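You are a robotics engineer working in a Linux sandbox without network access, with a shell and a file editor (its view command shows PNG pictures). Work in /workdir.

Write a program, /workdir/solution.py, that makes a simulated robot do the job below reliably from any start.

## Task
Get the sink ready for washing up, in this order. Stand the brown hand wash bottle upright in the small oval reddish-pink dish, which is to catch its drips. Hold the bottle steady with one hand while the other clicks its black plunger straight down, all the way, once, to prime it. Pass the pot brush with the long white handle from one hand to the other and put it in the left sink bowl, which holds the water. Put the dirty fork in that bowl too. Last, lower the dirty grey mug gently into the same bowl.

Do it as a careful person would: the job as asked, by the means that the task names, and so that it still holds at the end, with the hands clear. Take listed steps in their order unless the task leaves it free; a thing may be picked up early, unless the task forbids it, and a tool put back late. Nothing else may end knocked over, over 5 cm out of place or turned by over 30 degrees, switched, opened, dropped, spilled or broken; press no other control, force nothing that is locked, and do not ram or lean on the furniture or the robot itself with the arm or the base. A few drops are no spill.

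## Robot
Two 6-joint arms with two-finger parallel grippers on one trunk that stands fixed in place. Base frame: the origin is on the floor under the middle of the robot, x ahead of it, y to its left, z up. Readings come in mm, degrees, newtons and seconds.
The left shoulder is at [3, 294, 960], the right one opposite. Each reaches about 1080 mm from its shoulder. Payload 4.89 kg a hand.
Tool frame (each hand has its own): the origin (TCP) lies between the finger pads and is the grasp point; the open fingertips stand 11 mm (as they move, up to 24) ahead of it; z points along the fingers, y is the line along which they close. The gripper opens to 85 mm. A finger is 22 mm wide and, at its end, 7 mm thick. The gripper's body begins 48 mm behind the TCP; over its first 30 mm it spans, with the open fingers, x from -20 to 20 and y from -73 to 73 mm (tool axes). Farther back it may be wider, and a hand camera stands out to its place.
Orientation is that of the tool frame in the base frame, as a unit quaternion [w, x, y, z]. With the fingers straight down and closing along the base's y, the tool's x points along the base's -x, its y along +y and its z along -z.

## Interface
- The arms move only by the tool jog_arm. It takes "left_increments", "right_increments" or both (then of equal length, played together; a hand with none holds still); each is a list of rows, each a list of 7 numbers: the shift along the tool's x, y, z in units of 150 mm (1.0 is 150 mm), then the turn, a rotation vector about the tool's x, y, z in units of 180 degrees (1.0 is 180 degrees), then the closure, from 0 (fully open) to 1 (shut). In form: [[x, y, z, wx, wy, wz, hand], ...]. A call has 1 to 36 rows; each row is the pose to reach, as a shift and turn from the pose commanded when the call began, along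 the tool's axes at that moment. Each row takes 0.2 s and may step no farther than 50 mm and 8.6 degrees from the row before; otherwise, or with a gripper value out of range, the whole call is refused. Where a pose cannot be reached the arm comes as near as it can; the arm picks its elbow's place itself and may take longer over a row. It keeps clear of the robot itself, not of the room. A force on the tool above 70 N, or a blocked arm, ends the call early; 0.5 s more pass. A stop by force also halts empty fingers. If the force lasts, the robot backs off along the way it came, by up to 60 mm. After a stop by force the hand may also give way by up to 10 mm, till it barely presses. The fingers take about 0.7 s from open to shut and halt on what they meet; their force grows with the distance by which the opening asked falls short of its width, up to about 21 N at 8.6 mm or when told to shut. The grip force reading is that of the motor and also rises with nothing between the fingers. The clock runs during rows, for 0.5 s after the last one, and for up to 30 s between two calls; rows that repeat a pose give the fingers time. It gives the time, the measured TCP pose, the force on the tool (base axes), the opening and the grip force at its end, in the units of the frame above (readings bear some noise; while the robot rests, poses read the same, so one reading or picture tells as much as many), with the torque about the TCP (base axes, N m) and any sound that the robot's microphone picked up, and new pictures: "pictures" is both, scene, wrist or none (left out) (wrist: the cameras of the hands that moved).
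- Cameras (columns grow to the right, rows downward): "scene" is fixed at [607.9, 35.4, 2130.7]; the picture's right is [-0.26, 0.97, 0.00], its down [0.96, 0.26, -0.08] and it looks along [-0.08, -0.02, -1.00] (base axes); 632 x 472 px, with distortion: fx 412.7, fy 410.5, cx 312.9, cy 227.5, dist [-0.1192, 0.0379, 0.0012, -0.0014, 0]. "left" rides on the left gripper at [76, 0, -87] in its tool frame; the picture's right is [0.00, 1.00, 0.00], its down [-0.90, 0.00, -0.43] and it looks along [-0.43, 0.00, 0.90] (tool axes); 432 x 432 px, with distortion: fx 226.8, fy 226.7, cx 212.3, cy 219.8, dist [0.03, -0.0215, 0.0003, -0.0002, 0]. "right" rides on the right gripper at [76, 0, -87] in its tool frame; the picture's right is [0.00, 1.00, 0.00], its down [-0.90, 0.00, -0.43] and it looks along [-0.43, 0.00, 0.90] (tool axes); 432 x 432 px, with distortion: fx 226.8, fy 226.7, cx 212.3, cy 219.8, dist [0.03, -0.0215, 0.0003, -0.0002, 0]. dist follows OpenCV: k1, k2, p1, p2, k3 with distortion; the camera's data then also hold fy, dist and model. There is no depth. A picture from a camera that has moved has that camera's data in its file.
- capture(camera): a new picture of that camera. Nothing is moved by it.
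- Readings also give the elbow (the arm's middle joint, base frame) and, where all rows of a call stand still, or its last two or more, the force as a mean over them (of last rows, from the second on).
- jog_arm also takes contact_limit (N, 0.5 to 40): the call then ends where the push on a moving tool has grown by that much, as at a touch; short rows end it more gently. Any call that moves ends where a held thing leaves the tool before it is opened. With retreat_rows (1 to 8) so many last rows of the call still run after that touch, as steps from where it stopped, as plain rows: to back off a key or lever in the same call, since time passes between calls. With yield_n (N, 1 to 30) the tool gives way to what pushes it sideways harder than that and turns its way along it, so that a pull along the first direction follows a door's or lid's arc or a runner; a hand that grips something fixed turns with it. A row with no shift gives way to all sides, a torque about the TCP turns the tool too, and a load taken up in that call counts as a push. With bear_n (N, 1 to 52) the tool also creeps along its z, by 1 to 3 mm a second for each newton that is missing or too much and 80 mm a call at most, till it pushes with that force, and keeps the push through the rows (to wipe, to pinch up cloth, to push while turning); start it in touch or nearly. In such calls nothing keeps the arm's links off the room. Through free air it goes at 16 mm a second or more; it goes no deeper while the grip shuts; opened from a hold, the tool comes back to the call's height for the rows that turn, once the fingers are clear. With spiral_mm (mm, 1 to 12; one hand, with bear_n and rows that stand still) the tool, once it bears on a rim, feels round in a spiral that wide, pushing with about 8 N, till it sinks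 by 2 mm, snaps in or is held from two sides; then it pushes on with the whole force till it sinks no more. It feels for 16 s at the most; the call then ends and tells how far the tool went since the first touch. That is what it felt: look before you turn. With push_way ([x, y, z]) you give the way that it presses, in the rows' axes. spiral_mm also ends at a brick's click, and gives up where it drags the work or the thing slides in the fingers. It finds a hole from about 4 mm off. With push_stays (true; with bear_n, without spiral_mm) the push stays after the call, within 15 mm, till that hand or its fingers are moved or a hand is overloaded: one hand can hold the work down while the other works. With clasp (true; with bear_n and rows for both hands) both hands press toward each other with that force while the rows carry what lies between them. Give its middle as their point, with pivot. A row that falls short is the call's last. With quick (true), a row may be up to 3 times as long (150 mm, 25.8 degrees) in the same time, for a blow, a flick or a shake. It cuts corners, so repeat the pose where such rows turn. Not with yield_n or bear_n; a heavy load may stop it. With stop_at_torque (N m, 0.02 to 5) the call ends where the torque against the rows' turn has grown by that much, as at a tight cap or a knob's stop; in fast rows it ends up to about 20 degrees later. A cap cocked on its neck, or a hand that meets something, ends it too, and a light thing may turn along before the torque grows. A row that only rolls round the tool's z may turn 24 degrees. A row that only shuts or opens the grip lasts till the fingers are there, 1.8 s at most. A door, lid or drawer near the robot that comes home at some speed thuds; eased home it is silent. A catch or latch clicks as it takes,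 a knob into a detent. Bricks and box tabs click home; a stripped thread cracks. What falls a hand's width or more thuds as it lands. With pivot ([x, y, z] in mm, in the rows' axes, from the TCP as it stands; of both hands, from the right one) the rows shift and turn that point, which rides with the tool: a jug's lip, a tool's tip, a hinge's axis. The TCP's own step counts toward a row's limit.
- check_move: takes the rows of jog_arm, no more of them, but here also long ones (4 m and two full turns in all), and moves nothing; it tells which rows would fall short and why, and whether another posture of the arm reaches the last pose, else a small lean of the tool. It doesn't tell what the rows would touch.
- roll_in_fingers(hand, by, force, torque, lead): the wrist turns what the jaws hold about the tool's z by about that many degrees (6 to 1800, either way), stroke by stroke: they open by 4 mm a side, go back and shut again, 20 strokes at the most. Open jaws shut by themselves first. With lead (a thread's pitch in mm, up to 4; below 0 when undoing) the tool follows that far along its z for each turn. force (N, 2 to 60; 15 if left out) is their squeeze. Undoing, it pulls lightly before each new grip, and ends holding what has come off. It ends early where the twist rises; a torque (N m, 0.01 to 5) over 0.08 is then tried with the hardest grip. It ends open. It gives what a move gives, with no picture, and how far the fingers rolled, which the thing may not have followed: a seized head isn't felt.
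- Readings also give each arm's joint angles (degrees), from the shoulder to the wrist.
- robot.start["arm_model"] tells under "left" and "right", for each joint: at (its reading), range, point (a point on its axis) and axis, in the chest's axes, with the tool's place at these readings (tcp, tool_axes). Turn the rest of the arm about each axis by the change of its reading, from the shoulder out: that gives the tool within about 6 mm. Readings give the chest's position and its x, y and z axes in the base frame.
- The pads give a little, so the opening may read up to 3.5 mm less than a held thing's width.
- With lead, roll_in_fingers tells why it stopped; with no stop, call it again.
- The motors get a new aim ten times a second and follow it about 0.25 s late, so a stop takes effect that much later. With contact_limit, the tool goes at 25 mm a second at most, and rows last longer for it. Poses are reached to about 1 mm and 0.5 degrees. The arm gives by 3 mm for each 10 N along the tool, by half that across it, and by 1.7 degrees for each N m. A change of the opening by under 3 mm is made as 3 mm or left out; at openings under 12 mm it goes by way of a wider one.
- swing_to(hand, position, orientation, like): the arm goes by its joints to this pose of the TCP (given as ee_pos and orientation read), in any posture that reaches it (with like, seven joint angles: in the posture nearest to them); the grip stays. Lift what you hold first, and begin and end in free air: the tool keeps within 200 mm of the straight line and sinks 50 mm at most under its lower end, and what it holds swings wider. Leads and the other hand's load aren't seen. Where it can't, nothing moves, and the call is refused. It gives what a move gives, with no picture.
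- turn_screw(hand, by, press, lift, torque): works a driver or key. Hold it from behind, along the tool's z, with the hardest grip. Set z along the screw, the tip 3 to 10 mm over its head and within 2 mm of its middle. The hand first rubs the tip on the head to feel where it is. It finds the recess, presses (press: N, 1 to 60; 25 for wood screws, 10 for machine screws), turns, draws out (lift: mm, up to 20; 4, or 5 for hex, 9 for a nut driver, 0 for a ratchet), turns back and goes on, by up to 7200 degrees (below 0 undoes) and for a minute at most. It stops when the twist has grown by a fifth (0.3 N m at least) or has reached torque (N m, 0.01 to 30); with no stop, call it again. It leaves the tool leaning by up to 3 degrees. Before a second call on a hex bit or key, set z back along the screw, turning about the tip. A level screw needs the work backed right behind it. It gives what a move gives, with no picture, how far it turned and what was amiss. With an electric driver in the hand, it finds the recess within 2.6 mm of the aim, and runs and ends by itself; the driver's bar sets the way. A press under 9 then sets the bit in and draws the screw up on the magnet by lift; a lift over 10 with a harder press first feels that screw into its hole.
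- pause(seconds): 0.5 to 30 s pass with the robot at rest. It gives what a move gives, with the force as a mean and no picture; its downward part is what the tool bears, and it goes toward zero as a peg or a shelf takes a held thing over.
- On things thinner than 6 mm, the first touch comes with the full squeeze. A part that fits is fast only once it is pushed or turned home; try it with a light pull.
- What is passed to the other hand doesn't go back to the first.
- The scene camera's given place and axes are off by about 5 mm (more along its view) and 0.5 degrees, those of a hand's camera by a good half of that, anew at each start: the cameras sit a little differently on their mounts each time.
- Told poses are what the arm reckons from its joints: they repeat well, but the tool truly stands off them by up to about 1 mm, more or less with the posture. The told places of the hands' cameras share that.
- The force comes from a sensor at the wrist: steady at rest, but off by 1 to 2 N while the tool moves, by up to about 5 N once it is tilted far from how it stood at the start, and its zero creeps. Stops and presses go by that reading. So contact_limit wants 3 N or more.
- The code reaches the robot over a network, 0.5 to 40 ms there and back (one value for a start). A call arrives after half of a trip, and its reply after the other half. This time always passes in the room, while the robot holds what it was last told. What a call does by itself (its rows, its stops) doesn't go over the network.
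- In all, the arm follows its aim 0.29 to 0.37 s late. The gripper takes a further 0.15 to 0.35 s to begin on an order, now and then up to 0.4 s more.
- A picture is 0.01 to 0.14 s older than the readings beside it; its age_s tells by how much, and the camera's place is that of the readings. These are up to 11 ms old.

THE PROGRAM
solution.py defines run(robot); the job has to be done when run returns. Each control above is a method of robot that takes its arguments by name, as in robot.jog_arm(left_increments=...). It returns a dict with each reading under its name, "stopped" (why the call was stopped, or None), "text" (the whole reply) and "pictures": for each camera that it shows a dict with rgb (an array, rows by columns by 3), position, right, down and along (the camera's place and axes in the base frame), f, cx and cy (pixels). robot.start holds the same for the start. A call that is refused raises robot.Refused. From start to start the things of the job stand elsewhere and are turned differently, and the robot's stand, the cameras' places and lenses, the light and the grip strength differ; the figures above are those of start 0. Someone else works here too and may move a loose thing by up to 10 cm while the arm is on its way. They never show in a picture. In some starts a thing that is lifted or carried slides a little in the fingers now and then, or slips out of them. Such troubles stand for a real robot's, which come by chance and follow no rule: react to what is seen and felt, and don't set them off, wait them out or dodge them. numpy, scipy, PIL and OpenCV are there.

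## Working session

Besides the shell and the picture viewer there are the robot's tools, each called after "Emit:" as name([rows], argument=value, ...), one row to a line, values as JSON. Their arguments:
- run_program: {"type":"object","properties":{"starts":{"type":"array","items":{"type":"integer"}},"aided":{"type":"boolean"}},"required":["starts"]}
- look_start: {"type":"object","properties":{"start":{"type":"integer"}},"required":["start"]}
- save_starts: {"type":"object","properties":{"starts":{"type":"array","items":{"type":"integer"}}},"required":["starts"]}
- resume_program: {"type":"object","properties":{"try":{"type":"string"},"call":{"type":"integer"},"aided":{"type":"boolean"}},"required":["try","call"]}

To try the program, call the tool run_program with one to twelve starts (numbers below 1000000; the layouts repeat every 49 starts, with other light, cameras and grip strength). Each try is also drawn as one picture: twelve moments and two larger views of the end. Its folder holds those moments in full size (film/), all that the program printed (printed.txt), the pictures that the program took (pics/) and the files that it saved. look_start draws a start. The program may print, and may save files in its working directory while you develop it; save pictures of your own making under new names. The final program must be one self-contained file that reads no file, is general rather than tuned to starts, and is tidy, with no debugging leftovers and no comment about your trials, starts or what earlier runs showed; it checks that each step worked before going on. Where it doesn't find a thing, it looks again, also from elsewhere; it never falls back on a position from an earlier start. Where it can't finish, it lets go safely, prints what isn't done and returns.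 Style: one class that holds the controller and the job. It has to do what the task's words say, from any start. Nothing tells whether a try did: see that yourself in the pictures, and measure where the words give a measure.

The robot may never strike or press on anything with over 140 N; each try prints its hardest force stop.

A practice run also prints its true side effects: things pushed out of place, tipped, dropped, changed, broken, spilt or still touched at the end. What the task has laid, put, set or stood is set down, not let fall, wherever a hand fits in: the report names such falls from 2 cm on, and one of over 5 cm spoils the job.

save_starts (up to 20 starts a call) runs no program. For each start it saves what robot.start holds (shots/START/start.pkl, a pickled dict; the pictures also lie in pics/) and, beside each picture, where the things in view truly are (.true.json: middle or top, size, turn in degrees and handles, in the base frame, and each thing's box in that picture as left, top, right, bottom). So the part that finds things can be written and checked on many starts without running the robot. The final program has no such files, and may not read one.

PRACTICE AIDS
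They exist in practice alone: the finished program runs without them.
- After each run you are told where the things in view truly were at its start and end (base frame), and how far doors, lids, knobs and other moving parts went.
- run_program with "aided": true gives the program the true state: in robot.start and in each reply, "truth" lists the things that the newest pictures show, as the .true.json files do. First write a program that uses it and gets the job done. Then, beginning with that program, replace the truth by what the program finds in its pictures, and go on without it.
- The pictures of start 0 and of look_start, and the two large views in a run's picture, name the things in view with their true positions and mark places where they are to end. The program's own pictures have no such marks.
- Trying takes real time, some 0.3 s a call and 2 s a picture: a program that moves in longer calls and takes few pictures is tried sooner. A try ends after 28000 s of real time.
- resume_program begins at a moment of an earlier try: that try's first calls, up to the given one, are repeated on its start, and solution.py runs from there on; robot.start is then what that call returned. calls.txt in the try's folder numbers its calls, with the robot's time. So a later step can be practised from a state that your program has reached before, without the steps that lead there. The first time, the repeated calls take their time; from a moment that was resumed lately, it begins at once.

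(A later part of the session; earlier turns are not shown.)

```bash
cd /workdir && cat src/1_head.py
```

```text
"""Get the sink ready for washing up.

The hand wash bottle is stood in the dish and primed, the pot brush is passed
from hand to hand into the left bowl, and the fork and the mug follow it.

Lengths are in mm and angles in degrees; a pose is a 4 x 4 matrix in the base
frame. The sink frame lies on the floor under the middle of the left bowl, with
x toward the wall and y to the left. It is found anew in the first pictures.
"""
import cv2
import numpy as np
from scipy.spatial.transform import Rotation

HANDS = ("left", "right")
OTHER = {"left": "right", "right": "left"}
SIDE = {"left": 1.0, "right": -1.0}
OPEN = 85.0


# ---------------------------------------------------------------- geometry

def shift(x, y, z):
    """Translations; the arguments may be arrays."""
    offset = np.stack(np.broadcast_arrays(x, y, z), -1)
    pose = np.zeros(offset.shape[:-1] + (4, 4)) + np.eye(4)
    pose[..., :3, 3] = offset
    return pose


def turn(axis, degrees):
    """Rotations about "x", "y" or "z"; the angle may be an array."""
    angle = np.radians(degrees)
    i, j = {"x": (1, 2), "y": (2, 0), "z": (0, 1)}[axis]
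    pose = np.zeros(np.shape(angle) + (4, 4)) + np.eye(4)
    pose[..., i, i] = pose[..., j, j] = np.cos(angle)
    pose[..., j, i] = np.sin(angle)
    pose[..., i, j] = -np.sin(angle)
    return pose


def pointing(heading, dip, roll=0.0):
    """Tool orientations: fingers toward `heading`, `dip` under the level."""
    return turn("z", heading) @ turn("y", np.add(dip, 90.0)) @ turn("z", roll)


def apply(pose, points):
    """Points (..., n, 3) carried by poses (..., 4, 4)."""
    return points @ np.swapaxes(pose[..., :3, :3], -1, -2) + pose[..., None, :3, 3]


def place_of(pose):
    return pose[..., :3, 3]


def heading_of(pose):
    return np.degrees(np.arctan2(pose[..., 1, 0], pose[..., 0, 0]))


def tilt_of(pose):
    return np.degrees(np.arccos(np.clip(pose[..., 2, 2], -1, 1)))


def length(vectors):
    return np.sqrt(np.sum(np.square(vectors), -1))


def wrap(angle, period=360.0):
    return (angle + period / 2) % period - period / 2


def apart(a, b):
    """Distance and angle between poses."""
    trace = np.sum(a[..., :3, :3] * b[..., :3, :3], (-1, -2))
    return length(place_of(a) - place_of(b)), np.degrees(np.arccos(np.clip((trace - 1) / 2, -1, 1)))


def blend(a, b, shares):
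    """Poses on the straight way from a to b."""
    shares = np.asarray(shares, float)[:, None]
    twist = Rotation.from_matrix(a[:3, :3].T @ b[:3, :3]).as_rotvec()
    poses = shift(*(place_of(a) + shares * (place_of(b) - place_of(a))).T)
    poses[:, :3, :3] = a[:3, :3] @ Rotation.from_rotvec(shares * twist).as_matrix()
    return poses


def paced(poses, pace):
    """A fine chain of poses thinned to rows of at most `pace` mm that start and end softly."""
    distance, angle = apart(poses[:-1], poses[1:])
    done = np.r_[0, np.cumsum(np.maximum(distance / pace, angle / min(7.0, 2 + pace / 6)))]
    count = int(np.ceil(done[-1])) + (2 if pace > 15 else 1)
    speed = np.minimum(np.minimum(np.arange(count) + 1, count - np.arange(count)) / 3, 1) if pace > 15 else np.ones(count)
    marks = np.interp(np.cumsum(speed) / speed.sum() * done[-1], done, np.arange(len(poses)))
    below = np.minimum(marks.astype(int), len(poses) - 2)
    return np.concatenate([blend(poses[i], poses[i + 1], [mark - i]) for i, mark in zip(below, marks)])


def connect(start, goal, clear, draw):
    """Corners of a clear way between two states, by random trees grown from both ends, or None."""
    def advance(a, b):
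        states = np.linspace(a, b, int(length(b - a) / 14) + 2)[1:]
        blocked = np.flatnonzero(~clear(states))
        return (b, True) if not len(blocked) else (states[blocked[0] - 2] if blocked[0] > 2 else None, False)

    def grow(tree, target):
        branch = min(tree, key=lambda chain: length(chain[-1] - target))
        state, arrived = advance(branch[-1], target)
        if state is not None:
            tree.append(branch + [state])
        return state, arrived

    if advance(start, goal)[1]:
        return [start, goal]
    trees = [[start]], [[goal]]
    for count in range(400):
        state, _ = grow(trees[count % 2], draw(count))
        if state is not None and grow(trees[1 - count % 2], state)[1]:
            break
    else:
        return None
    way = trees[0][-1] + trees[1][-1][-2::-1]
    for share in (0.5, 0.3, 0.7, 0.5, 0.25, 0.5):
        dense = [p for a, b in zip(way, way[1:]) for p in (a, a + share * (b - a))] + [goal]
        way, i = [start], 0
        while i < len(dense) - 1:
            i = next(j for j in range(len(dense) - 1, i, -1) if j == i + 1 or advance(dense[i], dense[j])[1])
            way.append(dense[i])
    return way


def cheapest(cost, further_cost, batch=1):
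    """Index and total of the best choice; `further_cost` of indices is only asked for while it can matter."""
    best, total = None, np.inf
    order = np.argsort(cost)
    for part in np.split(order, np.arange(batch, len(order), batch)):
        if cost[part[0]] >= total:
            break
        totals = cost[part] + further_cost(part)
        if totals.min() < total:
            best, total = part[np.argmin(totals)], totals.min()
    return best, total


def grid(*values):
    """All combinations of the values, as flat arrays."""
    return [v.ravel().astype(float) for v in np.meshgrid(*values, indexing="ij")]


def beads(start, end, radius, count):
    """Spheres (x, y, z, radius) strung along a line."""
    return np.c_[np.linspace(start, end, count), np.full(count, radius)]


def ring(rx, ry, z, count):
    angle = np.arange(count) * 2 * np.pi / count
    return np.c_[rx * np.cos(angle), ry * np.sin(angle), np.full(count, float(z))]


def box_distance(points, boxes):
    """Signed distance to the nearest of the boxes (x0, x1, y0, y1, z0, z1)."""
    nearest = np.full(points.shape[:-1], np.inf, np.float32)
    x, y, z = np.moveaxis(points, -1, 0)
    for x0, x1, y0, y1, z0, z1 in boxes:
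        dx, dy, dz = np.maximum(x0 - x, x - x1), np.maximum(y0 - y, y - y1), np.maximum(z0 - z, z - z1)
        outside = np.sqrt(np.maximum(dx, 0) ** 2 + np.maximum(dy, 0) ** 2 + np.maximum(dz, 0) ** 2)
        nearest = np.minimum(nearest, outside + np.minimum(np.maximum(np.maximum(dx, dy), dz), 0))
    return nearest


def sphere_distance(points, spheres):
    """Distance from points (..., n, 3) to the nearest of the spheres (..., m, 4)."""
    centres = spheres[..., :3]
    square = (np.sum(points ** 2, -1)[..., None] + np.sum(centres ** 2, -1)[..., None, :]
              - 2 * points @ np.swapaxes(centres, -1, -2))
    return np.min(np.sqrt(np.maximum(square, 0)) - spheres[..., None, :, 3], -1)


def carried(pose, spheres):
    """Spheres (n, 4) carried by poses (..., 4, 4)."""
    centres = apply(pose, spheres[:, :3])
    return np.concatenate([centres, np.broadcast_to(spheres[:, 3:], centres.shape[:-1] + (1,))], -1)


# --------------------------------------------------------------- the robot

ARM_ROOT = np.array([60.0, 420.0, 960.0])  # of the left arm; the right one is its mirror image
UPPER_ARM, FOREARM, WRIST_LINK, TOOL_LENGTH = 425.0, 392.0, 100.0, 242.0
SHOULDER_OUT, ELBOW_OUT, WRIST_OUT = 138.0, 7.0, 134.0
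JOINT_LOW = np.array([-150.0, -75.0, 8.0, -60.0, 16.0, -170.0])
JOINT_HIGH = np.array([150.0, 100.0, 158.0, 266.0, 164.0, 170.0])
JOINT_LEVER = np.array([9.0, 9.0, 7.0, 3.5, 3.5, 1.2])  # mm that a degree of each joint is worth
STAND = [(-220, 170, -540, 540, 0, 800), (-130, -55, -40, 40, 700, 1500), (-150, 50, -130, 130, 1430, 1640)]
CAMERA_MOUNT = shift(76.0, 0.0, -87.0) @ turn("y", -25.5) @ turn("z", 90.0)


def arm_frames(hand, joints):
    """Tool poses and spheres round the links for joint angles (..., 6)."""
    q = np.radians(joints)[..., None]
    mirror = np.array([1.0, SIDE[hand], 1.0])
    east, north, up = np.eye(3)
    ahead = np.cos(q[..., 0, :]) * east - np.sin(q[..., 0, :]) * north
    aside = np.sin(q[..., 0, :]) * east + np.cos(q[..., 0, :]) * north

    def leaning(angle):
        return np.sin(angle) * ahead + np.cos(angle) * up

    upper, fore = leaning(q[..., 1, :]), leaning(q[..., 1, :] + q[..., 2, :])
    pitch = q[..., 1, :] + q[..., 2, :] - q[..., 3, :]
    link = leaning(pitch + np.pi / 2)
    z = leaning(pitch + np.pi) * np.sin(q[..., 4, :]) - aside * np.cos(q[..., 4, :])
    x = np.cross(z, link) * np.sin(q[..., 5, :]) - link * np.cos(q[..., 5, :])
    shoulder = ARM_ROOT - SHOULDER_OUT * aside
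    elbow = ARM_ROOT - ELBOW_OUT * aside + UPPER_ARM * upper
    wrist1 = elbow + FOREARM * fore
    wrist2 = wrist1 - (WRIST_OUT - ELBOW_OUT) * aside
    wrist3 = wrist2 + WRIST_LINK * link
    balls = [(shoulder + d * aside, 61) for d in (-18, 50, 130)]
    balls += [(shoulder + d * upper, 56) for d in (70, 140, 210, 280, 350)]
    balls += [(elbow - d * aside, 66) for d in (0, 70, 140)]
    balls += [(elbow + d * fore, 48) for d in (75, 135, 195, 255, 315)]
    balls += [(wrist1 - d * aside, 60) for d in (-3, 42, 85)]
    balls += [(wrist2 + d * link, 56) for d in (-6, 50)]
    balls += [(wrist3 - 8 * z, 52), (wrist3 + 42 * z, 46), (wrist3 + 82 * z, 43)]
    centres = np.stack([centre for centre, _ in balls], -2) * mirror
    radii = np.broadcast_to(np.array([[r] for _, r in balls], float), centres.shape[:-1] + (1,))
    tool = shift(*np.moveaxis((wrist3 + TOOL_LENGTH * z) * mirror, -1, 0))
    tool[..., :3, :3] = np.stack([x * mirror, np.cross(z * mirror, x * mirror), z * mirror], -1)
    return tool, np.concatenate([centres, radii], -1)


def arm_joints(hand, tool):
    """Joint angles, elbow up and wrist unflipped, for tool poses; NaN where out of reach."""
    mirror = np.array([1.0, SIDE[hand], 1.0])
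    x, z = tool[..., :3, 0] * mirror, tool[..., :3, 2] * mirror
    wrist = place_of(tool) * mirror - TOOL_LENGTH * z - ARM_ROOT
    with np.errstate(invalid="ignore"):
        swing = np.arctan2(wrist[..., 1], wrist[..., 0]) + np.arcsin(WRIST_OUT / length(wrist[..., :2]))
        ahead = np.stack([np.cos(swing), np.sin(swing), 0 * swing], -1)
        bend = np.arccos(np.clip(z[..., 0] * ahead[..., 1] - z[..., 1] * ahead[..., 0], -1, 1))
        pitch = np.arctan2(np.sum(z * ahead, -1), z[..., 2])
        link = np.sin(pitch)[..., None] * [0.0, 0.0, 1.0] - np.cos(pitch)[..., None] * ahead
        out = np.sum((wrist - WRIST_LINK * link) * ahead, -1)
        high = wrist[..., 2] - WRIST_LINK * link[..., 2]
        elbow = np.arccos((out ** 2 + high ** 2 - UPPER_ARM ** 2 - FOREARM ** 2) / (2 * UPPER_ARM * FOREARM))
    lean = np.arctan2(out, high) - np.arctan2(FOREARM * np.sin(elbow), UPPER_ARM + FOREARM * np.cos(elbow))
    roll = np.arctan2(np.sum(x * np.cross(z, link), -1), -np.sum(x * link, -1))
    joints = np.degrees(np.stack([-swing, lean, elbow, lean + elbow + np.pi - pitch, bend, roll], -1))
    joints[..., 3] = wrap(joints[..., 3] - 103) + 103
    return joints


def posture_slack(joints):
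    """Degrees to the nearest joint limit or singular posture; below 0 if beyond one."""
    lean, fore = np.radians(joints[..., 1]), np.radians(joints[..., 1] + joints[..., 2])
    reach = (UPPER_ARM * np.sin(lean) + FOREARM * np.sin(fore)
             + WRIST_LINK * np.cos(fore - np.radians(joints[..., 3])))
    slack = np.minimum(np.min(np.minimum(joints - JOINT_LOW, JOINT_HIGH - joints), -1), (reach - 90) / 4)
    return np.nan_to_num(slack, nan=-99.0)


def fingertip(opening):
    """How far the fingertips stand ahead of the TCP."""
    return np.sqrt(57.0 ** 2 - (opening / 2 - 5.2) ** 2) - 32.6


def gripper_spheres(opening):
    """Spheres round the gripper and its camera, in the tool frame; the eight at the fingertips come first."""
    half, tip = opening / 2, fingertip(opening)
    knuckle = np.interp(opening, [0, 42, 85], [56, 61, 68]), np.interp(opening, [0, 42, 85], [-68, -77, -91])
    quarter = np.vstack([[(7, half + 4, tip - 4, 4.5), (5, half + 7, tip - 14, 7.5), (5, half + 7, tip - 27, 7.5),
                          (8, half + 10, tip - 46, 11)],
                         beads((6, half + 24, tip - 54), (6, knuckle[0] - 2, knuckle[1]), 11, 4)])
    fingers = (quarter[:, None] * [(1, 1, 1, 1), (1, -1, 1, 1), (-1, 1, 1, 1), (-1, -1, 1, 1)]).reshape(-1, 4)
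    body = [(0, 16, -70, 23), (0, -16, -70, 23), (0, 28, -90, 23), (0, -28, -90, 23), (0, 0, -122, 41),
            (82, 0, -101, 23), (55, 0, -114, 14), (-44, 0, -96, 18), (-44, 0, -116, 18)]
    return np.vstack([fingers, body])


# ------------------------------------------------ the kitchen (sink frame)

COUNTER, DECK, BOWL_FLOOR, COUNTER_EDGE, WALL = 910.0, 913.0, 750.0, -328.0, 315.0
BOWLS = {"left": (-12.0, 0.0, 190.0, 190.0), "right": (-12.0, -390.0, 190.0, 177.0)}  # middle, half size
DRAIN = np.array([5.0, 22.0, 755.0])  # the plug of the left bowl
FURNITURE = [
    (WALL, 900, -3000, 3000, 0, 2600), (-2000, 900, 1330, 3000, 0, 2600),  # walls
    (-500, -320, -1250, -560, 0, 880),                                 # dishwasher door
    (-152, 290, 250, 595, 900, 1046), (55, 290, 252, 605, 900, 1110),  # dish rack
    (72, 304, 222, 578, 1120, 1138), (80, 296, 234, 566, 1100, 1120),  # baking pan
    (268, WALL, -325, -48, 900, 1182),                                 # cutting board
    (225, WALL, -620, -330, 900, 1085), (110, WALL, -900, -610, 900, 1180),  # sponges and brushes
    (-330, -10, -1150, -765, 900, 1235),                               # jug and cups
]
FITTINGS = np.vstack([
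    beads((240, -187, 930), (240, -187, 1020), 30, 4), beads((240, -187, 1050), (238, -190, 1350), 20, 11),
    beads((230, -230, 990), (218, -256, 1078), 20, 4), beads((215, -203, 1153), (29, -329, 1154), 18, 9),
    beads((226, -200, 1385), (185, -236, 1445), 22, 3), beads((160, -258, 1463), (118, -293, 1463), 22, 3),
    beads((92, -315, 1445), (52, -349, 1385), 22, 3), beads((42, -358, 1350), (40, -358, 1052), 23, 12),  # tap
    beads((272, 61, 935), (272, 61, 1025), 28, 4), beads((257, 92, 935), (257, 92, 1025), 28, 4),
    [(264, 76, 1050, 24), (263, 75, 1075, 16), (243, 65, 1080, 10)],  # the other soap bottle
])


def bowl_inset(points, bowl):
    """How far points lie inside the walls of a bowl, seen from above."""
    x, y, half_x, half_y = BOWLS[bowl]
    dx, dy = np.abs(points[..., 0] - x) - half_x + 65, np.abs(points[..., 1] - y) - half_y + 65
    return 65 - np.hypot(np.maximum(dx, 0), np.maximum(dy, 0)) - np.minimum(np.maximum(dx, dy), 0)


def kitchen_distance(points):
    """Signed distance to the counter, the sink and what stands round it."""
    x, y, z = np.moveaxis(points, -1, 0)
    top = np.where((x > -247) & (y > -610) & (y < 237), DECK, COUNTER)
    inset = np.maximum(bowl_inset(points, "left"), bowl_inset(points, "right")) - 0.04 * np.maximum(DECK - z, 0)
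    free, above, deep = np.maximum(inset, COUNTER_EDGE - x), z - top, z - BOWL_FLOOR
    gap = np.hypot(np.maximum(free, 0), np.maximum(above, 0)) + np.minimum(np.maximum(free, above), 0)
    fillet = 28 - np.hypot(np.maximum(28 - inset, 0), np.maximum(28 - deep, 0))
    in_bowl = (inset > 0) & (above < 0)
    gap = np.where(in_bowl, np.minimum(gap, np.where(inset < 28, np.where(deep < 28, fillet, gap), deep)), gap)
    return np.minimum(np.minimum(gap, box_distance(points, FURNITURE)), sphere_distance(points, FITTINGS))


# --------------------------------------------------------------- the things
# Upright things have their origin under their middle. The bottle's nozzle points along -y,
# the mug's handle, the fork's prongs and the brush's head along x.

COLLAR, PUMP_TOP, PUMP_STROKE, DISH_FLOOR, MUG_HEIGHT, MUG_WALL = 172.0, 218.0, 12.0, 4.0, 95.0, 37.0
BULK = {
    "bottle": np.vstack([beads((0, 0, 28), (0, 0, 128), 31, 5), beads((0, 0, 165), (0, 0, 207), 15, 3),
                         [(0, -26, 210, 10)]]),
    "dish": np.c_[np.vstack([ring(44, 30, 10, 10), [(0, 0, 8)]]), np.full(11, 12.0)],
    "brush": np.vstack([beads((-100, 0, 0), (50, 0, 0), 11, 9), beads((84, -13, 4), (84, 13, 4), 22, 2)]),
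    "fork": np.vstack([beads((-90, 0, 8), (20, 0, 8), 8, 8), beads((42, 0, 13), (88, 0, 13), 13, 3)]),
    "mug": np.vstack([np.c_[ring(24, 24, z, 6), np.full(6, 18.0)] for z in (17, 47, 79)]
                     + [beads((56, 0, 35), (56, 0, 72), 15, 2)]),
}
```

```bash
cd /workdir && sed -n 1,420p src/3_job.py
```

```text
# ------------------------------------------------------------------ the job

TRIES = 4
STANDOFF = 85.0
GRIP_OPENING = {"bottle": 44.0, "brush": 40.0, "fork": 36.0, "mug": 32.0}
HELD_WIDTH = {"bottle": (19.0, 30.0), "brush": (4.0, 24.0), "fork": (1.5, 16.0), "mug": (1.0, 9.0)}
MIDDLE = {"bottle": (0, 0, 130), "dish": (0, 0, 10), "brush": (0, 0, 0), "fork": (0, 0, 8), "mug": (0, 0, 60)}
TAIL, WAIST = -78.0, -4.0  # where the two hands hold the brush's handle


def grips(name):
    """Tool poses in the frame of a thing that take hold of it, and how awkward each is."""
    if name == "bottle":
        heading, dip, roll = grid(np.arange(0, 360, 7.5), (4, 12, 20), (0, 180))
        return shift(0, 0, COLLAR - 1) @ pointing(heading, dip, roll) @ shift(0, 0, -8), roll / 360
    if name == "mug":
        round_rim, lean, side = grid(np.arange(60, 301, 15), (-20, 0, 20), (-90, 90))
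        return (turn("z", round_rim) @ shift(MUG_WALL, 0, MUG_HEIGHT - 3) @ pointing(side, 90 + lean),
                np.abs(lean) / 15)
    if name == "fork":
        lean, side = grid((-24, -12, 0, 12, 24), (0, 180))
        return shift(-22, 0, 1.5) @ pointing(side, 90 + lean) @ shift(0, 0, -24.3), np.abs(lean) / 8
    return handle_grips(WAIST, 180, (-16, -8, 0, 8, 16), (-8, 0, 8, 16))


def handle_grips(along, side, rolls, leans):
    """Grips from above on the brush's handle, rolled round it and leaning along it."""
    roll, lean = grid(rolls, leans)
    poses = shift(along, 0, 0) @ turn("x", roll) @ turn("y", lean) @ pointing(side, 90) @ shift(0, 0, -12)
    return poses, np.abs(roll) / 30 + np.abs(lean) / 40


class SinkJob:
    """The controller of both arms and the steps of the job."""

    def __init__(self, robot):
        self.robot = robot
        self.reading = robot.start
        self.random = np.random.default_rng(0)
        self.opening = dict.fromkeys(HANDS, OPEN)  # as last asked for
        self.load = dict.fromkeys(HANDS)           # name of the held thing and its pose in the tool frame
        self.things = {}                           # poses of the things that lie or stand somewhere
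        self.sink = np.eye(4)
        self.rest = {}

    # ---- readings

    def pose(self, hand):
        pose = shift(*self.reading[hand + "_ee_pos"])
        pose[:3, :3] = Rotation.from_quat(np.roll(self.reading[hand + "_orientation"], -1)).as_matrix()
        return pose

    def joints(self, hand):
        return np.delete(self.reading[hand + "_joint angles"], 2)

    def width(self, hand):
        return self.reading[hand + "_width"]

    def force(self, hand):
        return np.array(self.reading[hand + "_contact_force"], float)

    def in_sink_frame(self, points):
        return apply(np.linalg.inv(self.sink), points)

    # ---- clearance and the choice of poses

    def riders(self, opening, load):
        """Spheres round a gripper and what it holds, in the tool frame."""
        spheres = gripper_spheres(opening)
        return np.vstack([spheres, carried(load[1], BULK[load[0]])]) if load else spheres

    def bulk(self, hand, tool=None, opening=None):
        """Spheres round an arm, where it stands or with the tool at the given pose."""
        tool, links = arm_frames(hand, self.joints(hand) if tool is None else arm_joints(hand, tool))
        riders = self.riders(self.width(hand), self.load[hand]) if opening is None else gripper_spheres(opening)
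        return np.concatenate([links, carried(tool, riders)], -2)

    def gaps(self, hand, joints, opening, load=None, spare=(), partner=None):
        """Room round each sphere of an arm, its gripper and its load; things named in `spare` do not count."""
        tool, links = arm_frames(hand, joints)
        body = np.concatenate([links[..., 3:, :], carried(tool, self.riders(opening, load))], -2)
        points = body[..., :3]
        others = [carried(pose, BULK[name]) for name, pose in self.things.items() if name not in spare]
        room = np.minimum(kitchen_distance(self.in_sink_frame(points)), box_distance(points, STAND))
        room = np.minimum(room, sphere_distance(points, self.bulk(OTHER[hand]) if partner is None else partner))
        if others:
            room = np.minimum(room, sphere_distance(points, np.vstack(others)))
        room[..., 18:] = np.minimum(room[..., 18:], sphere_distance(points[..., 18:, :], links[..., :15, :]) + 10)
        return room - body[..., 3]

    def strain(self, hand, tools, opening, load=None, spare=(), partner=None, resting=False):
        """A cost for tool poses that grows near obstacles and joint limits; infinite where they cannot be taken."""
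        joints = arm_joints(hand, tools)
        slack = posture_slack(joints)
        cost = np.full(slack.shape, np.inf)
        able = slack > 1
        if able.any():
            gaps = self.gaps(hand, joints[able], opening, load, spare, partner)
            if resting:
                gaps[:, -len(BULK[load[0]]):] += 12
            crowding = np.exp(-np.maximum(gaps, -20) / 12)
            total = 8 * crowding[:, :21].max(1) + 3 * np.sqrt(np.sum(crowding[:, 21:] ** 2, 1))
            cost[able] = np.where(gaps.min(1) > -2.5, total + 4 * np.exp(-slack[able] / 8), np.inf)
        return cost

    def rest_bulk(self, hand):
        return self.bulk(hand, self.rest[hand], OPEN)

    def effort(self, hand, tools):
        """A small cost for the way to these poses."""
        return np.nan_to_num(length((arm_joints(hand, tools) - self.joints(hand)) * JOINT_LEVER)) / 1500

    # ---- motion

    def play(self, hand, poses, **options):
        """Run the tool through the poses, one a row. Tells whether nothing stopped it."""
        base = self.pose(hand)
        for part in np.array_split(poses, (len(poses) + 35) // 36):
            steps = np.linalg.inv(base) @ part
            rows = np.c_[place_of(steps) / 150, Rotation.from_matrix(steps[:, :3, :3]).as_rotvec() / np.pi,
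                         np.full(len(part), 1 - self.opening[hand] / OPEN)]
            self.reading = self.robot.jog_arm(**{hand + "_increments": rows.tolist()}, **options)
            if self.reading["stopped"] or apart(self.pose(hand), part[-1])[0] > 25:
                return False
            base = part[-1]
        return True

    def line(self, hand, goal, pace=20.0, **options):
        """Go straight to a pose."""
        return self.play(hand, paced(blend(self.pose(hand), goal, [0, 1]), pace), **options)

    def feel(self, hand, goal, limit=4.0, pace=4.0):
        """Go slowly toward a pose and stop at a touch. Tells whether it got there untouched."""
        return self.line(hand, goal, pace, contact_limit=limit)

    def set_fingers(self, hand, opening):
        if opening != self.opening[hand]:
            self.opening[hand] = opening
            self.play(hand, self.pose(hand)[None].repeat(2, 0))

    def route(self, hand, goal, margin):
        """A fine chain of tool poses on a clear way to the goal, or None.

        An empty hand is led by its joints. A loaded one is led through space, so that it turns about the
        vertical and its load stays over the counter.
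        """
        start, load = self.pose(hand), self.load[hand]
        if load:
            change = goal[:3, :3] @ start[:3, :3].T
            twist = np.degrees(np.arctan2(change[1, 0] - change[0, 1], change[0, 0] + change[1, 1]))
            tilted = turn("z", -twist) @ goal
            wound = (arm_joints(hand, goal) - self.joints(hand)) @ [-1, 0, 0, 0, 0, 1] * SIDE[hand]
            twist += 360 * np.round((wound - twist) / 360) * (abs(start[2, 2]) > 0.8)
            scale = np.array([1, 1, 1, 3.5, 3.5 * apart(start, tilted)[1] + 1])
            ends = np.array([np.r_[place_of(start), 0, 0], np.r_[place_of(goal), twist, 1]]) * scale
            spread = np.array([110, 110, 110, 130, 0])

            def posture(states):
                x, y, z, yaw, share = (states / scale).T
                tools = turn("z", yaw) @ blend(start, tilted, share)
                tools[:, :3, 3] = np.c_[x, y, z]
                return arm_joints(hand, tools)
        else:
            ends = np.array([arm_joints(hand, start), arm_joints(hand, goal)]) * JOINT_LEVER
            spread = np.array([170, 170, 170, 120, 90, 40])

            def posture(states):
                return states / JOINT_LEVER

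        def room(joints):
            gaps = self.gaps(hand, np.nan_to_num(joints), self.width(hand), load)
            inland = np.full(len(joints), 999.0)
            if load:
                middle = apply(arm_frames(hand, np.nan_to_num(joints))[0] @ load[1], np.array([MIDDLE[load[0]]]))
                inland = self.in_sink_frame(middle)[:, 0, 0] - COUNTER_EDGE - 30
            return np.c_[gaps, inland, 5 * posture_slack(joints)]

        at_ends = room(posture(ends)) - 1

        def clear(states):
            near_ends = at_ends + 0.15 * np.maximum(length(states[:, None] - ends) - 10, 0)[..., None]
            return np.all(room(posture(states)) >= np.minimum(margin, near_ends.min(1)), 1)

        def draw(count):
            between = ends[0] + self.random.uniform(-0.1, 1.1) * (ends[1] - ends[0])
            return between + self.random.normal(0, spread) * min(0.6 + count / 60, 2.5)

        way = connect(ends[0], ends[1], clear, draw)
        if way is None:
            return None
        states = np.vstack([np.linspace(a, b, int(length(b - a) / 6) + 2)[1:] for a, b in zip(way, way[1:])])
        return np.concatenate([[start], arm_frames(hand, posture(states))[0]])

    def travel(self, hand, goal):
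        """Go to a pose round all obstacles. Tells whether it got there, with its load if it has one."""
        for margin in (30, 20, 12):
            distance, angle = apart(self.pose(hand), goal)
            if distance < 12 and angle < 3:
                return True
            way = self.route(hand, goal, margin)
            if way is not None:
                self.play(hand, np.concatenate([paced(way, 28 if self.load[hand] else 44), [goal]]))
            if self.load[hand] and not self.holds(hand):
                return False
        distance, angle = apart(self.pose(hand), goal)
        return distance < 12 and angle < 3

    def carry(self, hand, goal):
        """Take the load to a pose. Tells whether it is still in the hand."""
        if not self.travel(hand, goal) and self.load[hand]:
            raise RuntimeError(f"there is no clear way for the {self.load[hand][0]}")
        return self.load[hand] is not None

    def park(self, hand):
        if not self.travel(hand, self.rest[hand]):
            raise RuntimeError(f"the {hand} arm found no way back to its side")

    def back_off(self, hand, distance=STANDOFF):
        """Draw the hand back along its fingers."""
        self.line(hand, self.pose(hand) @ shift(0, 0, -distance), 12)

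    def holds(self, hand):
        """Whether the fingers are still shut on their load; if not, the load is struck off."""
        name, in_tool = self.load[hand]
        low, high = HELD_WIDTH[name]
        if not low <= self.width(hand) <= high:
            self.things[name], self.load[hand] = self.pose(hand) @ in_tool, None
        return self.load[hand] is not None

    # ---- looking

    def survey(self):
        raise NotImplementedError

    def spot(self, name, hand):
        raise NotImplementedError

    def look_at(self, hand, point, distance, dips=(90, 75, 60), headings=np.arange(0, 360, 30)):
        """Bring a hand's camera to face a point. Tells whether that could be done."""
        heading, dip, roll, scale = grid(headings, dips, (0, 180), (1.0, 1.25))
        camera = shift(*point) @ pointing(heading, dip, roll) @ shift(0, 0, -distance * scale) @ turn("z", 90)
        tools = camera @ turn("x", -12) @ np.linalg.inv(CAMERA_MOUNT)
        cost = self.strain(hand, tools, self.width(hand)) + self.effort(hand, tools) + 2 * scale
        cost += np.abs(dip - dips[0]) / 30
        return any(self.travel(hand, tools[i]) for i in np.argsort(cost)[:3] if np.isfinite(cost[i]))

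    def find(self, name):
        raise NotImplementedError

    # ---- taking hold and setting down

    def berths(self, name):
        """Poses in which a thing may be set down, and how poor each is."""
        if name == "bottle":
            twist = np.arange(0, 360, 7.5)
            return (self.things["dish"] @ shift(0, 0, DISH_FLOOR) @ turn("z", twist),
                    (np.abs(wrap(twist, 180)) / 25) ** 1.5)
        steps = np.arange(-110, 111, 22)
        x, y, yaw, slant = grid(steps, steps, np.arange(0, 360, 20), (3, 12, 24, 36) if name == "brush" else 0)
        poses = shift(x, y, BOWL_FLOOR) @ turn("z", yaw)
        if name == "brush":
            poses = poses @ shift(90, 0, 15) @ turn("y", slant) @ shift(-90, 0, 0)
        body = carried(poses, BULK[name])
        inside = np.min(np.minimum(130 - np.abs(body[..., 0]), 145 - np.abs(body[..., 1])) - body[..., 3], 1)
        off_drain = np.min(length(body[..., :3] - DRAIN) - body[..., 3], 1) - 52
        cost = 2 * np.exp(-inside / 14) + 2 * np.exp(-off_drain / 14) + slant / 5
        return self.sink @ poses[cost < 18], cost[cost < 18]

    def best_berth(self, hand, load):
        """The tool pose that best sets a load down, and its cost."""
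        name, in_tool = load
        poses, cost = self.berths(name)
        tools = poses @ np.linalg.inv(in_tool)
        opening, spare, partner = GRIP_OPENING[name], (name, "dish"), self.rest_bulk(OTHER[hand])

        def strain(part):
            total = self.strain(hand, tools[part], opening, load, spare, partner, resting=True)
            able = np.isfinite(total)
            for clear in (shift(0, 0, 45) @ tools[part][able], tools[part][able] @ shift(0, 0, -STANDOFF)):
                total[able] += self.strain(hand, clear, opening, None, spare, partner) / 2
            return total

        best, total = cheapest(cost + self.effort(hand, tools), strain, 150)
        return tools[best], total

    def best_grip(self, name, hands, onward):
        """The hand and the grip that suit both the thing's place and the `onward` cost of what follows."""
        holds, awkward = grips(name)
        tools, spare = self.things[name] @ holds, (name, "dish" if name == "bottle" else name)
        cost = np.concatenate([awkward + self.effort(hand, tools) + sum(
            weight * self.strain(hand, tools @ shift(0, 0, -back), GRIP_OPENING[name], None, spare,
                                 self.rest_bulk(OTHER[hand]))
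            for back, weight in ((0, 1.0), (STANDOFF / 2, 0.5), (STANDOFF, 0.5))) for hand in hands])
        choices = [(hand, hold) for hand in hands for hold in holds]
        cost[np.argsort(cost)[40:]] = np.inf
        best, _ = cheapest(cost, lambda part: onward(*choices[part[0]]))
        return (None, None) if best is None else choices[best]

    def grasp(self, name, hands, onward):
        """Shut a hand on a thing. Gives that hand, or None if it did not work."""
        hand = hold = None
        for _ in range(2 * TRIES):
            planned = self.things[name]
            if hand is None:
                hand, hold = self.best_grip(name, hands, onward)
                if hand is None:
                    raise RuntimeError(f"no hand can get at the {name}")
            self.park(OTHER[hand])
            self.set_fingers(hand, GRIP_OPENING[name])
            if not self.travel(hand, planned @ hold @ shift(0, 0, -STANDOFF)):
                return None
            for back in (STANDOFF * 0.45, 0.0):
                if not self.spot(name, hand):
                    return None
                distance, angle = apart(planned, self.things[name])
                if distance > 12 or angle > 12:
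                    break
                arrived = self.feel(hand, self.things[name] @ hold @ shift(0, 0, -back), limit=6)
            else:
                return hand if self.shut_on(hand, name, hold, arrived) else None
            if back == 0:
                self.back_off(hand, STANDOFF * 0.55)
            hand = None
        return None

    def shut_on(self, hand, name, hold, arrived):
        """Shut the fingers at the end of an approach, or draw back if the thing is not between them."""
        if apart(self.pose(hand), self.things[name] @ hold)[0] < 7:
            if not arrived:
                self.back_off(hand, 1.5)
            self.set_fingers(hand, 0.0)
            self.load[hand] = name, np.linalg.inv(self.pose(hand)) @ self.things.pop(name)
            if self.holds(hand):
                return True
            self.set_fingers(hand, GRIP_OPENING[name])
        self.back_off(hand)
        return False

    def fetch(self, name, onward=None, hands=HANDS):
        """Find a thing and lift it. Gives the hand that has it, or None."""
        def to_berth(hand, hold):
            return self.best_berth(hand, (name, np.linalg.inv(hold)))[1]

        self.find(name)
        hand = self.grasp(name, hands, onward or to_berth)
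        if hand:
            self.line(hand, shift(0, 0, 14) @ self.pose(hand), 5)
            if self.holds(hand):
                self.back_off(hand, 50)
            if self.load[hand] and self.holds(hand):
                return hand
        return None

    def set_down(self, hand):
        """Carry the load to its berth, lower it till it rests, and let go. Tells whether it did."""
        name = self.load[hand][0]
        goal, cost = self.best_berth(hand, self.load[hand])
        if not np.isfinite(cost):
            raise RuntimeError(f"there is no place within reach for the {name}")
        if not self.carry(hand, shift(0, 0, 45) @ goal):
            return False
        self.line(hand, shift(0, 0, 35) @ goal, 5)
        for _ in range(3):
            self.feel(hand, shift(0, 0, -12) @ goal, pace=3)
            if not self.holds(hand):
                return False
            if place_of(self.pose(hand))[2] < place_of(goal)[2] + 6:
                break
        self.release(hand)
        return True

    def release(self, hand):
        name, in_tool = self.load[hand]
        self.things[name], self.load[hand] = self.pose(hand) @ in_tool, None
        self.set_fingers(hand, GRIP_OPENING[name])
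        self.back_off(hand)

    # ---- the steps

    def stand_bottle(self):
        self.find("dish")
        hand = self.fetch("bottle")
        if not hand or not self.set_down(hand) or not self.spot("bottle", hand):
            return False
        return length(place_of(self.things["bottle"] - self.things["dish"])[:2]) < 15

    def presses(self, holder, hold):
        """Tool poses of the other hand with its shut fingertips on the plunger, and their cost."""
        bottle = self.things["bottle"]
        heading, dip = grid(np.arange(0, 360, 15), (90, 80, 70))
        tools = shift(*place_of(bottle @ shift(0, 0, PUMP_TOP))) @ pointing(heading, dip) @ shift(0, 0, -fingertip(0))
        partner = self.bulk(holder, bottle @ hold, 26.0)
        cost = (90 - dip) / 5 + sum(self.strain(OTHER[holder], shift(0, 0, rise) @ tools, 0.0, None, ("bottle",), partner)
                                    for rise in (-PUMP_STROKE, 50))
        return tools, cost

    def prime_pump(self):
        holder = self.grasp("bottle", HANDS, lambda hand, hold: self.presses(hand, hold)[1].min())
        if not holder:
            self.find("bottle")
            return False
        presser, hold = OTHER[holder], np.linalg.inv(self.load[holder][1])
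        self.things["bottle"] = self.pose(holder) @ self.load[holder][1]
        tools, cost = self.presses(holder, hold)
        del self.things["bottle"]
        touch = tools[np.argmin(cost + self.effort(presser, tools))]
        self.set_fingers(presser, 0.0)
        pressed = False
        if self.travel(presser, shift(0, 0, 50) @ touch):
            self.line(presser, shift(0, 0, 12) @ touch, 8)
            self.feel(presser, shift(0, 0, -PUMP_STROKE - 16) @ touch, limit=30, pace=3)
            pressed = place_of(touch - self.pose(presser))[2] > PUMP_STROKE - 3
            self.line(presser, shift(0, 0, 50) @ touch, 8)
        self.park(presser)
        self.release(holder)
        return pressed

    def tail_grips(self, taker):
```

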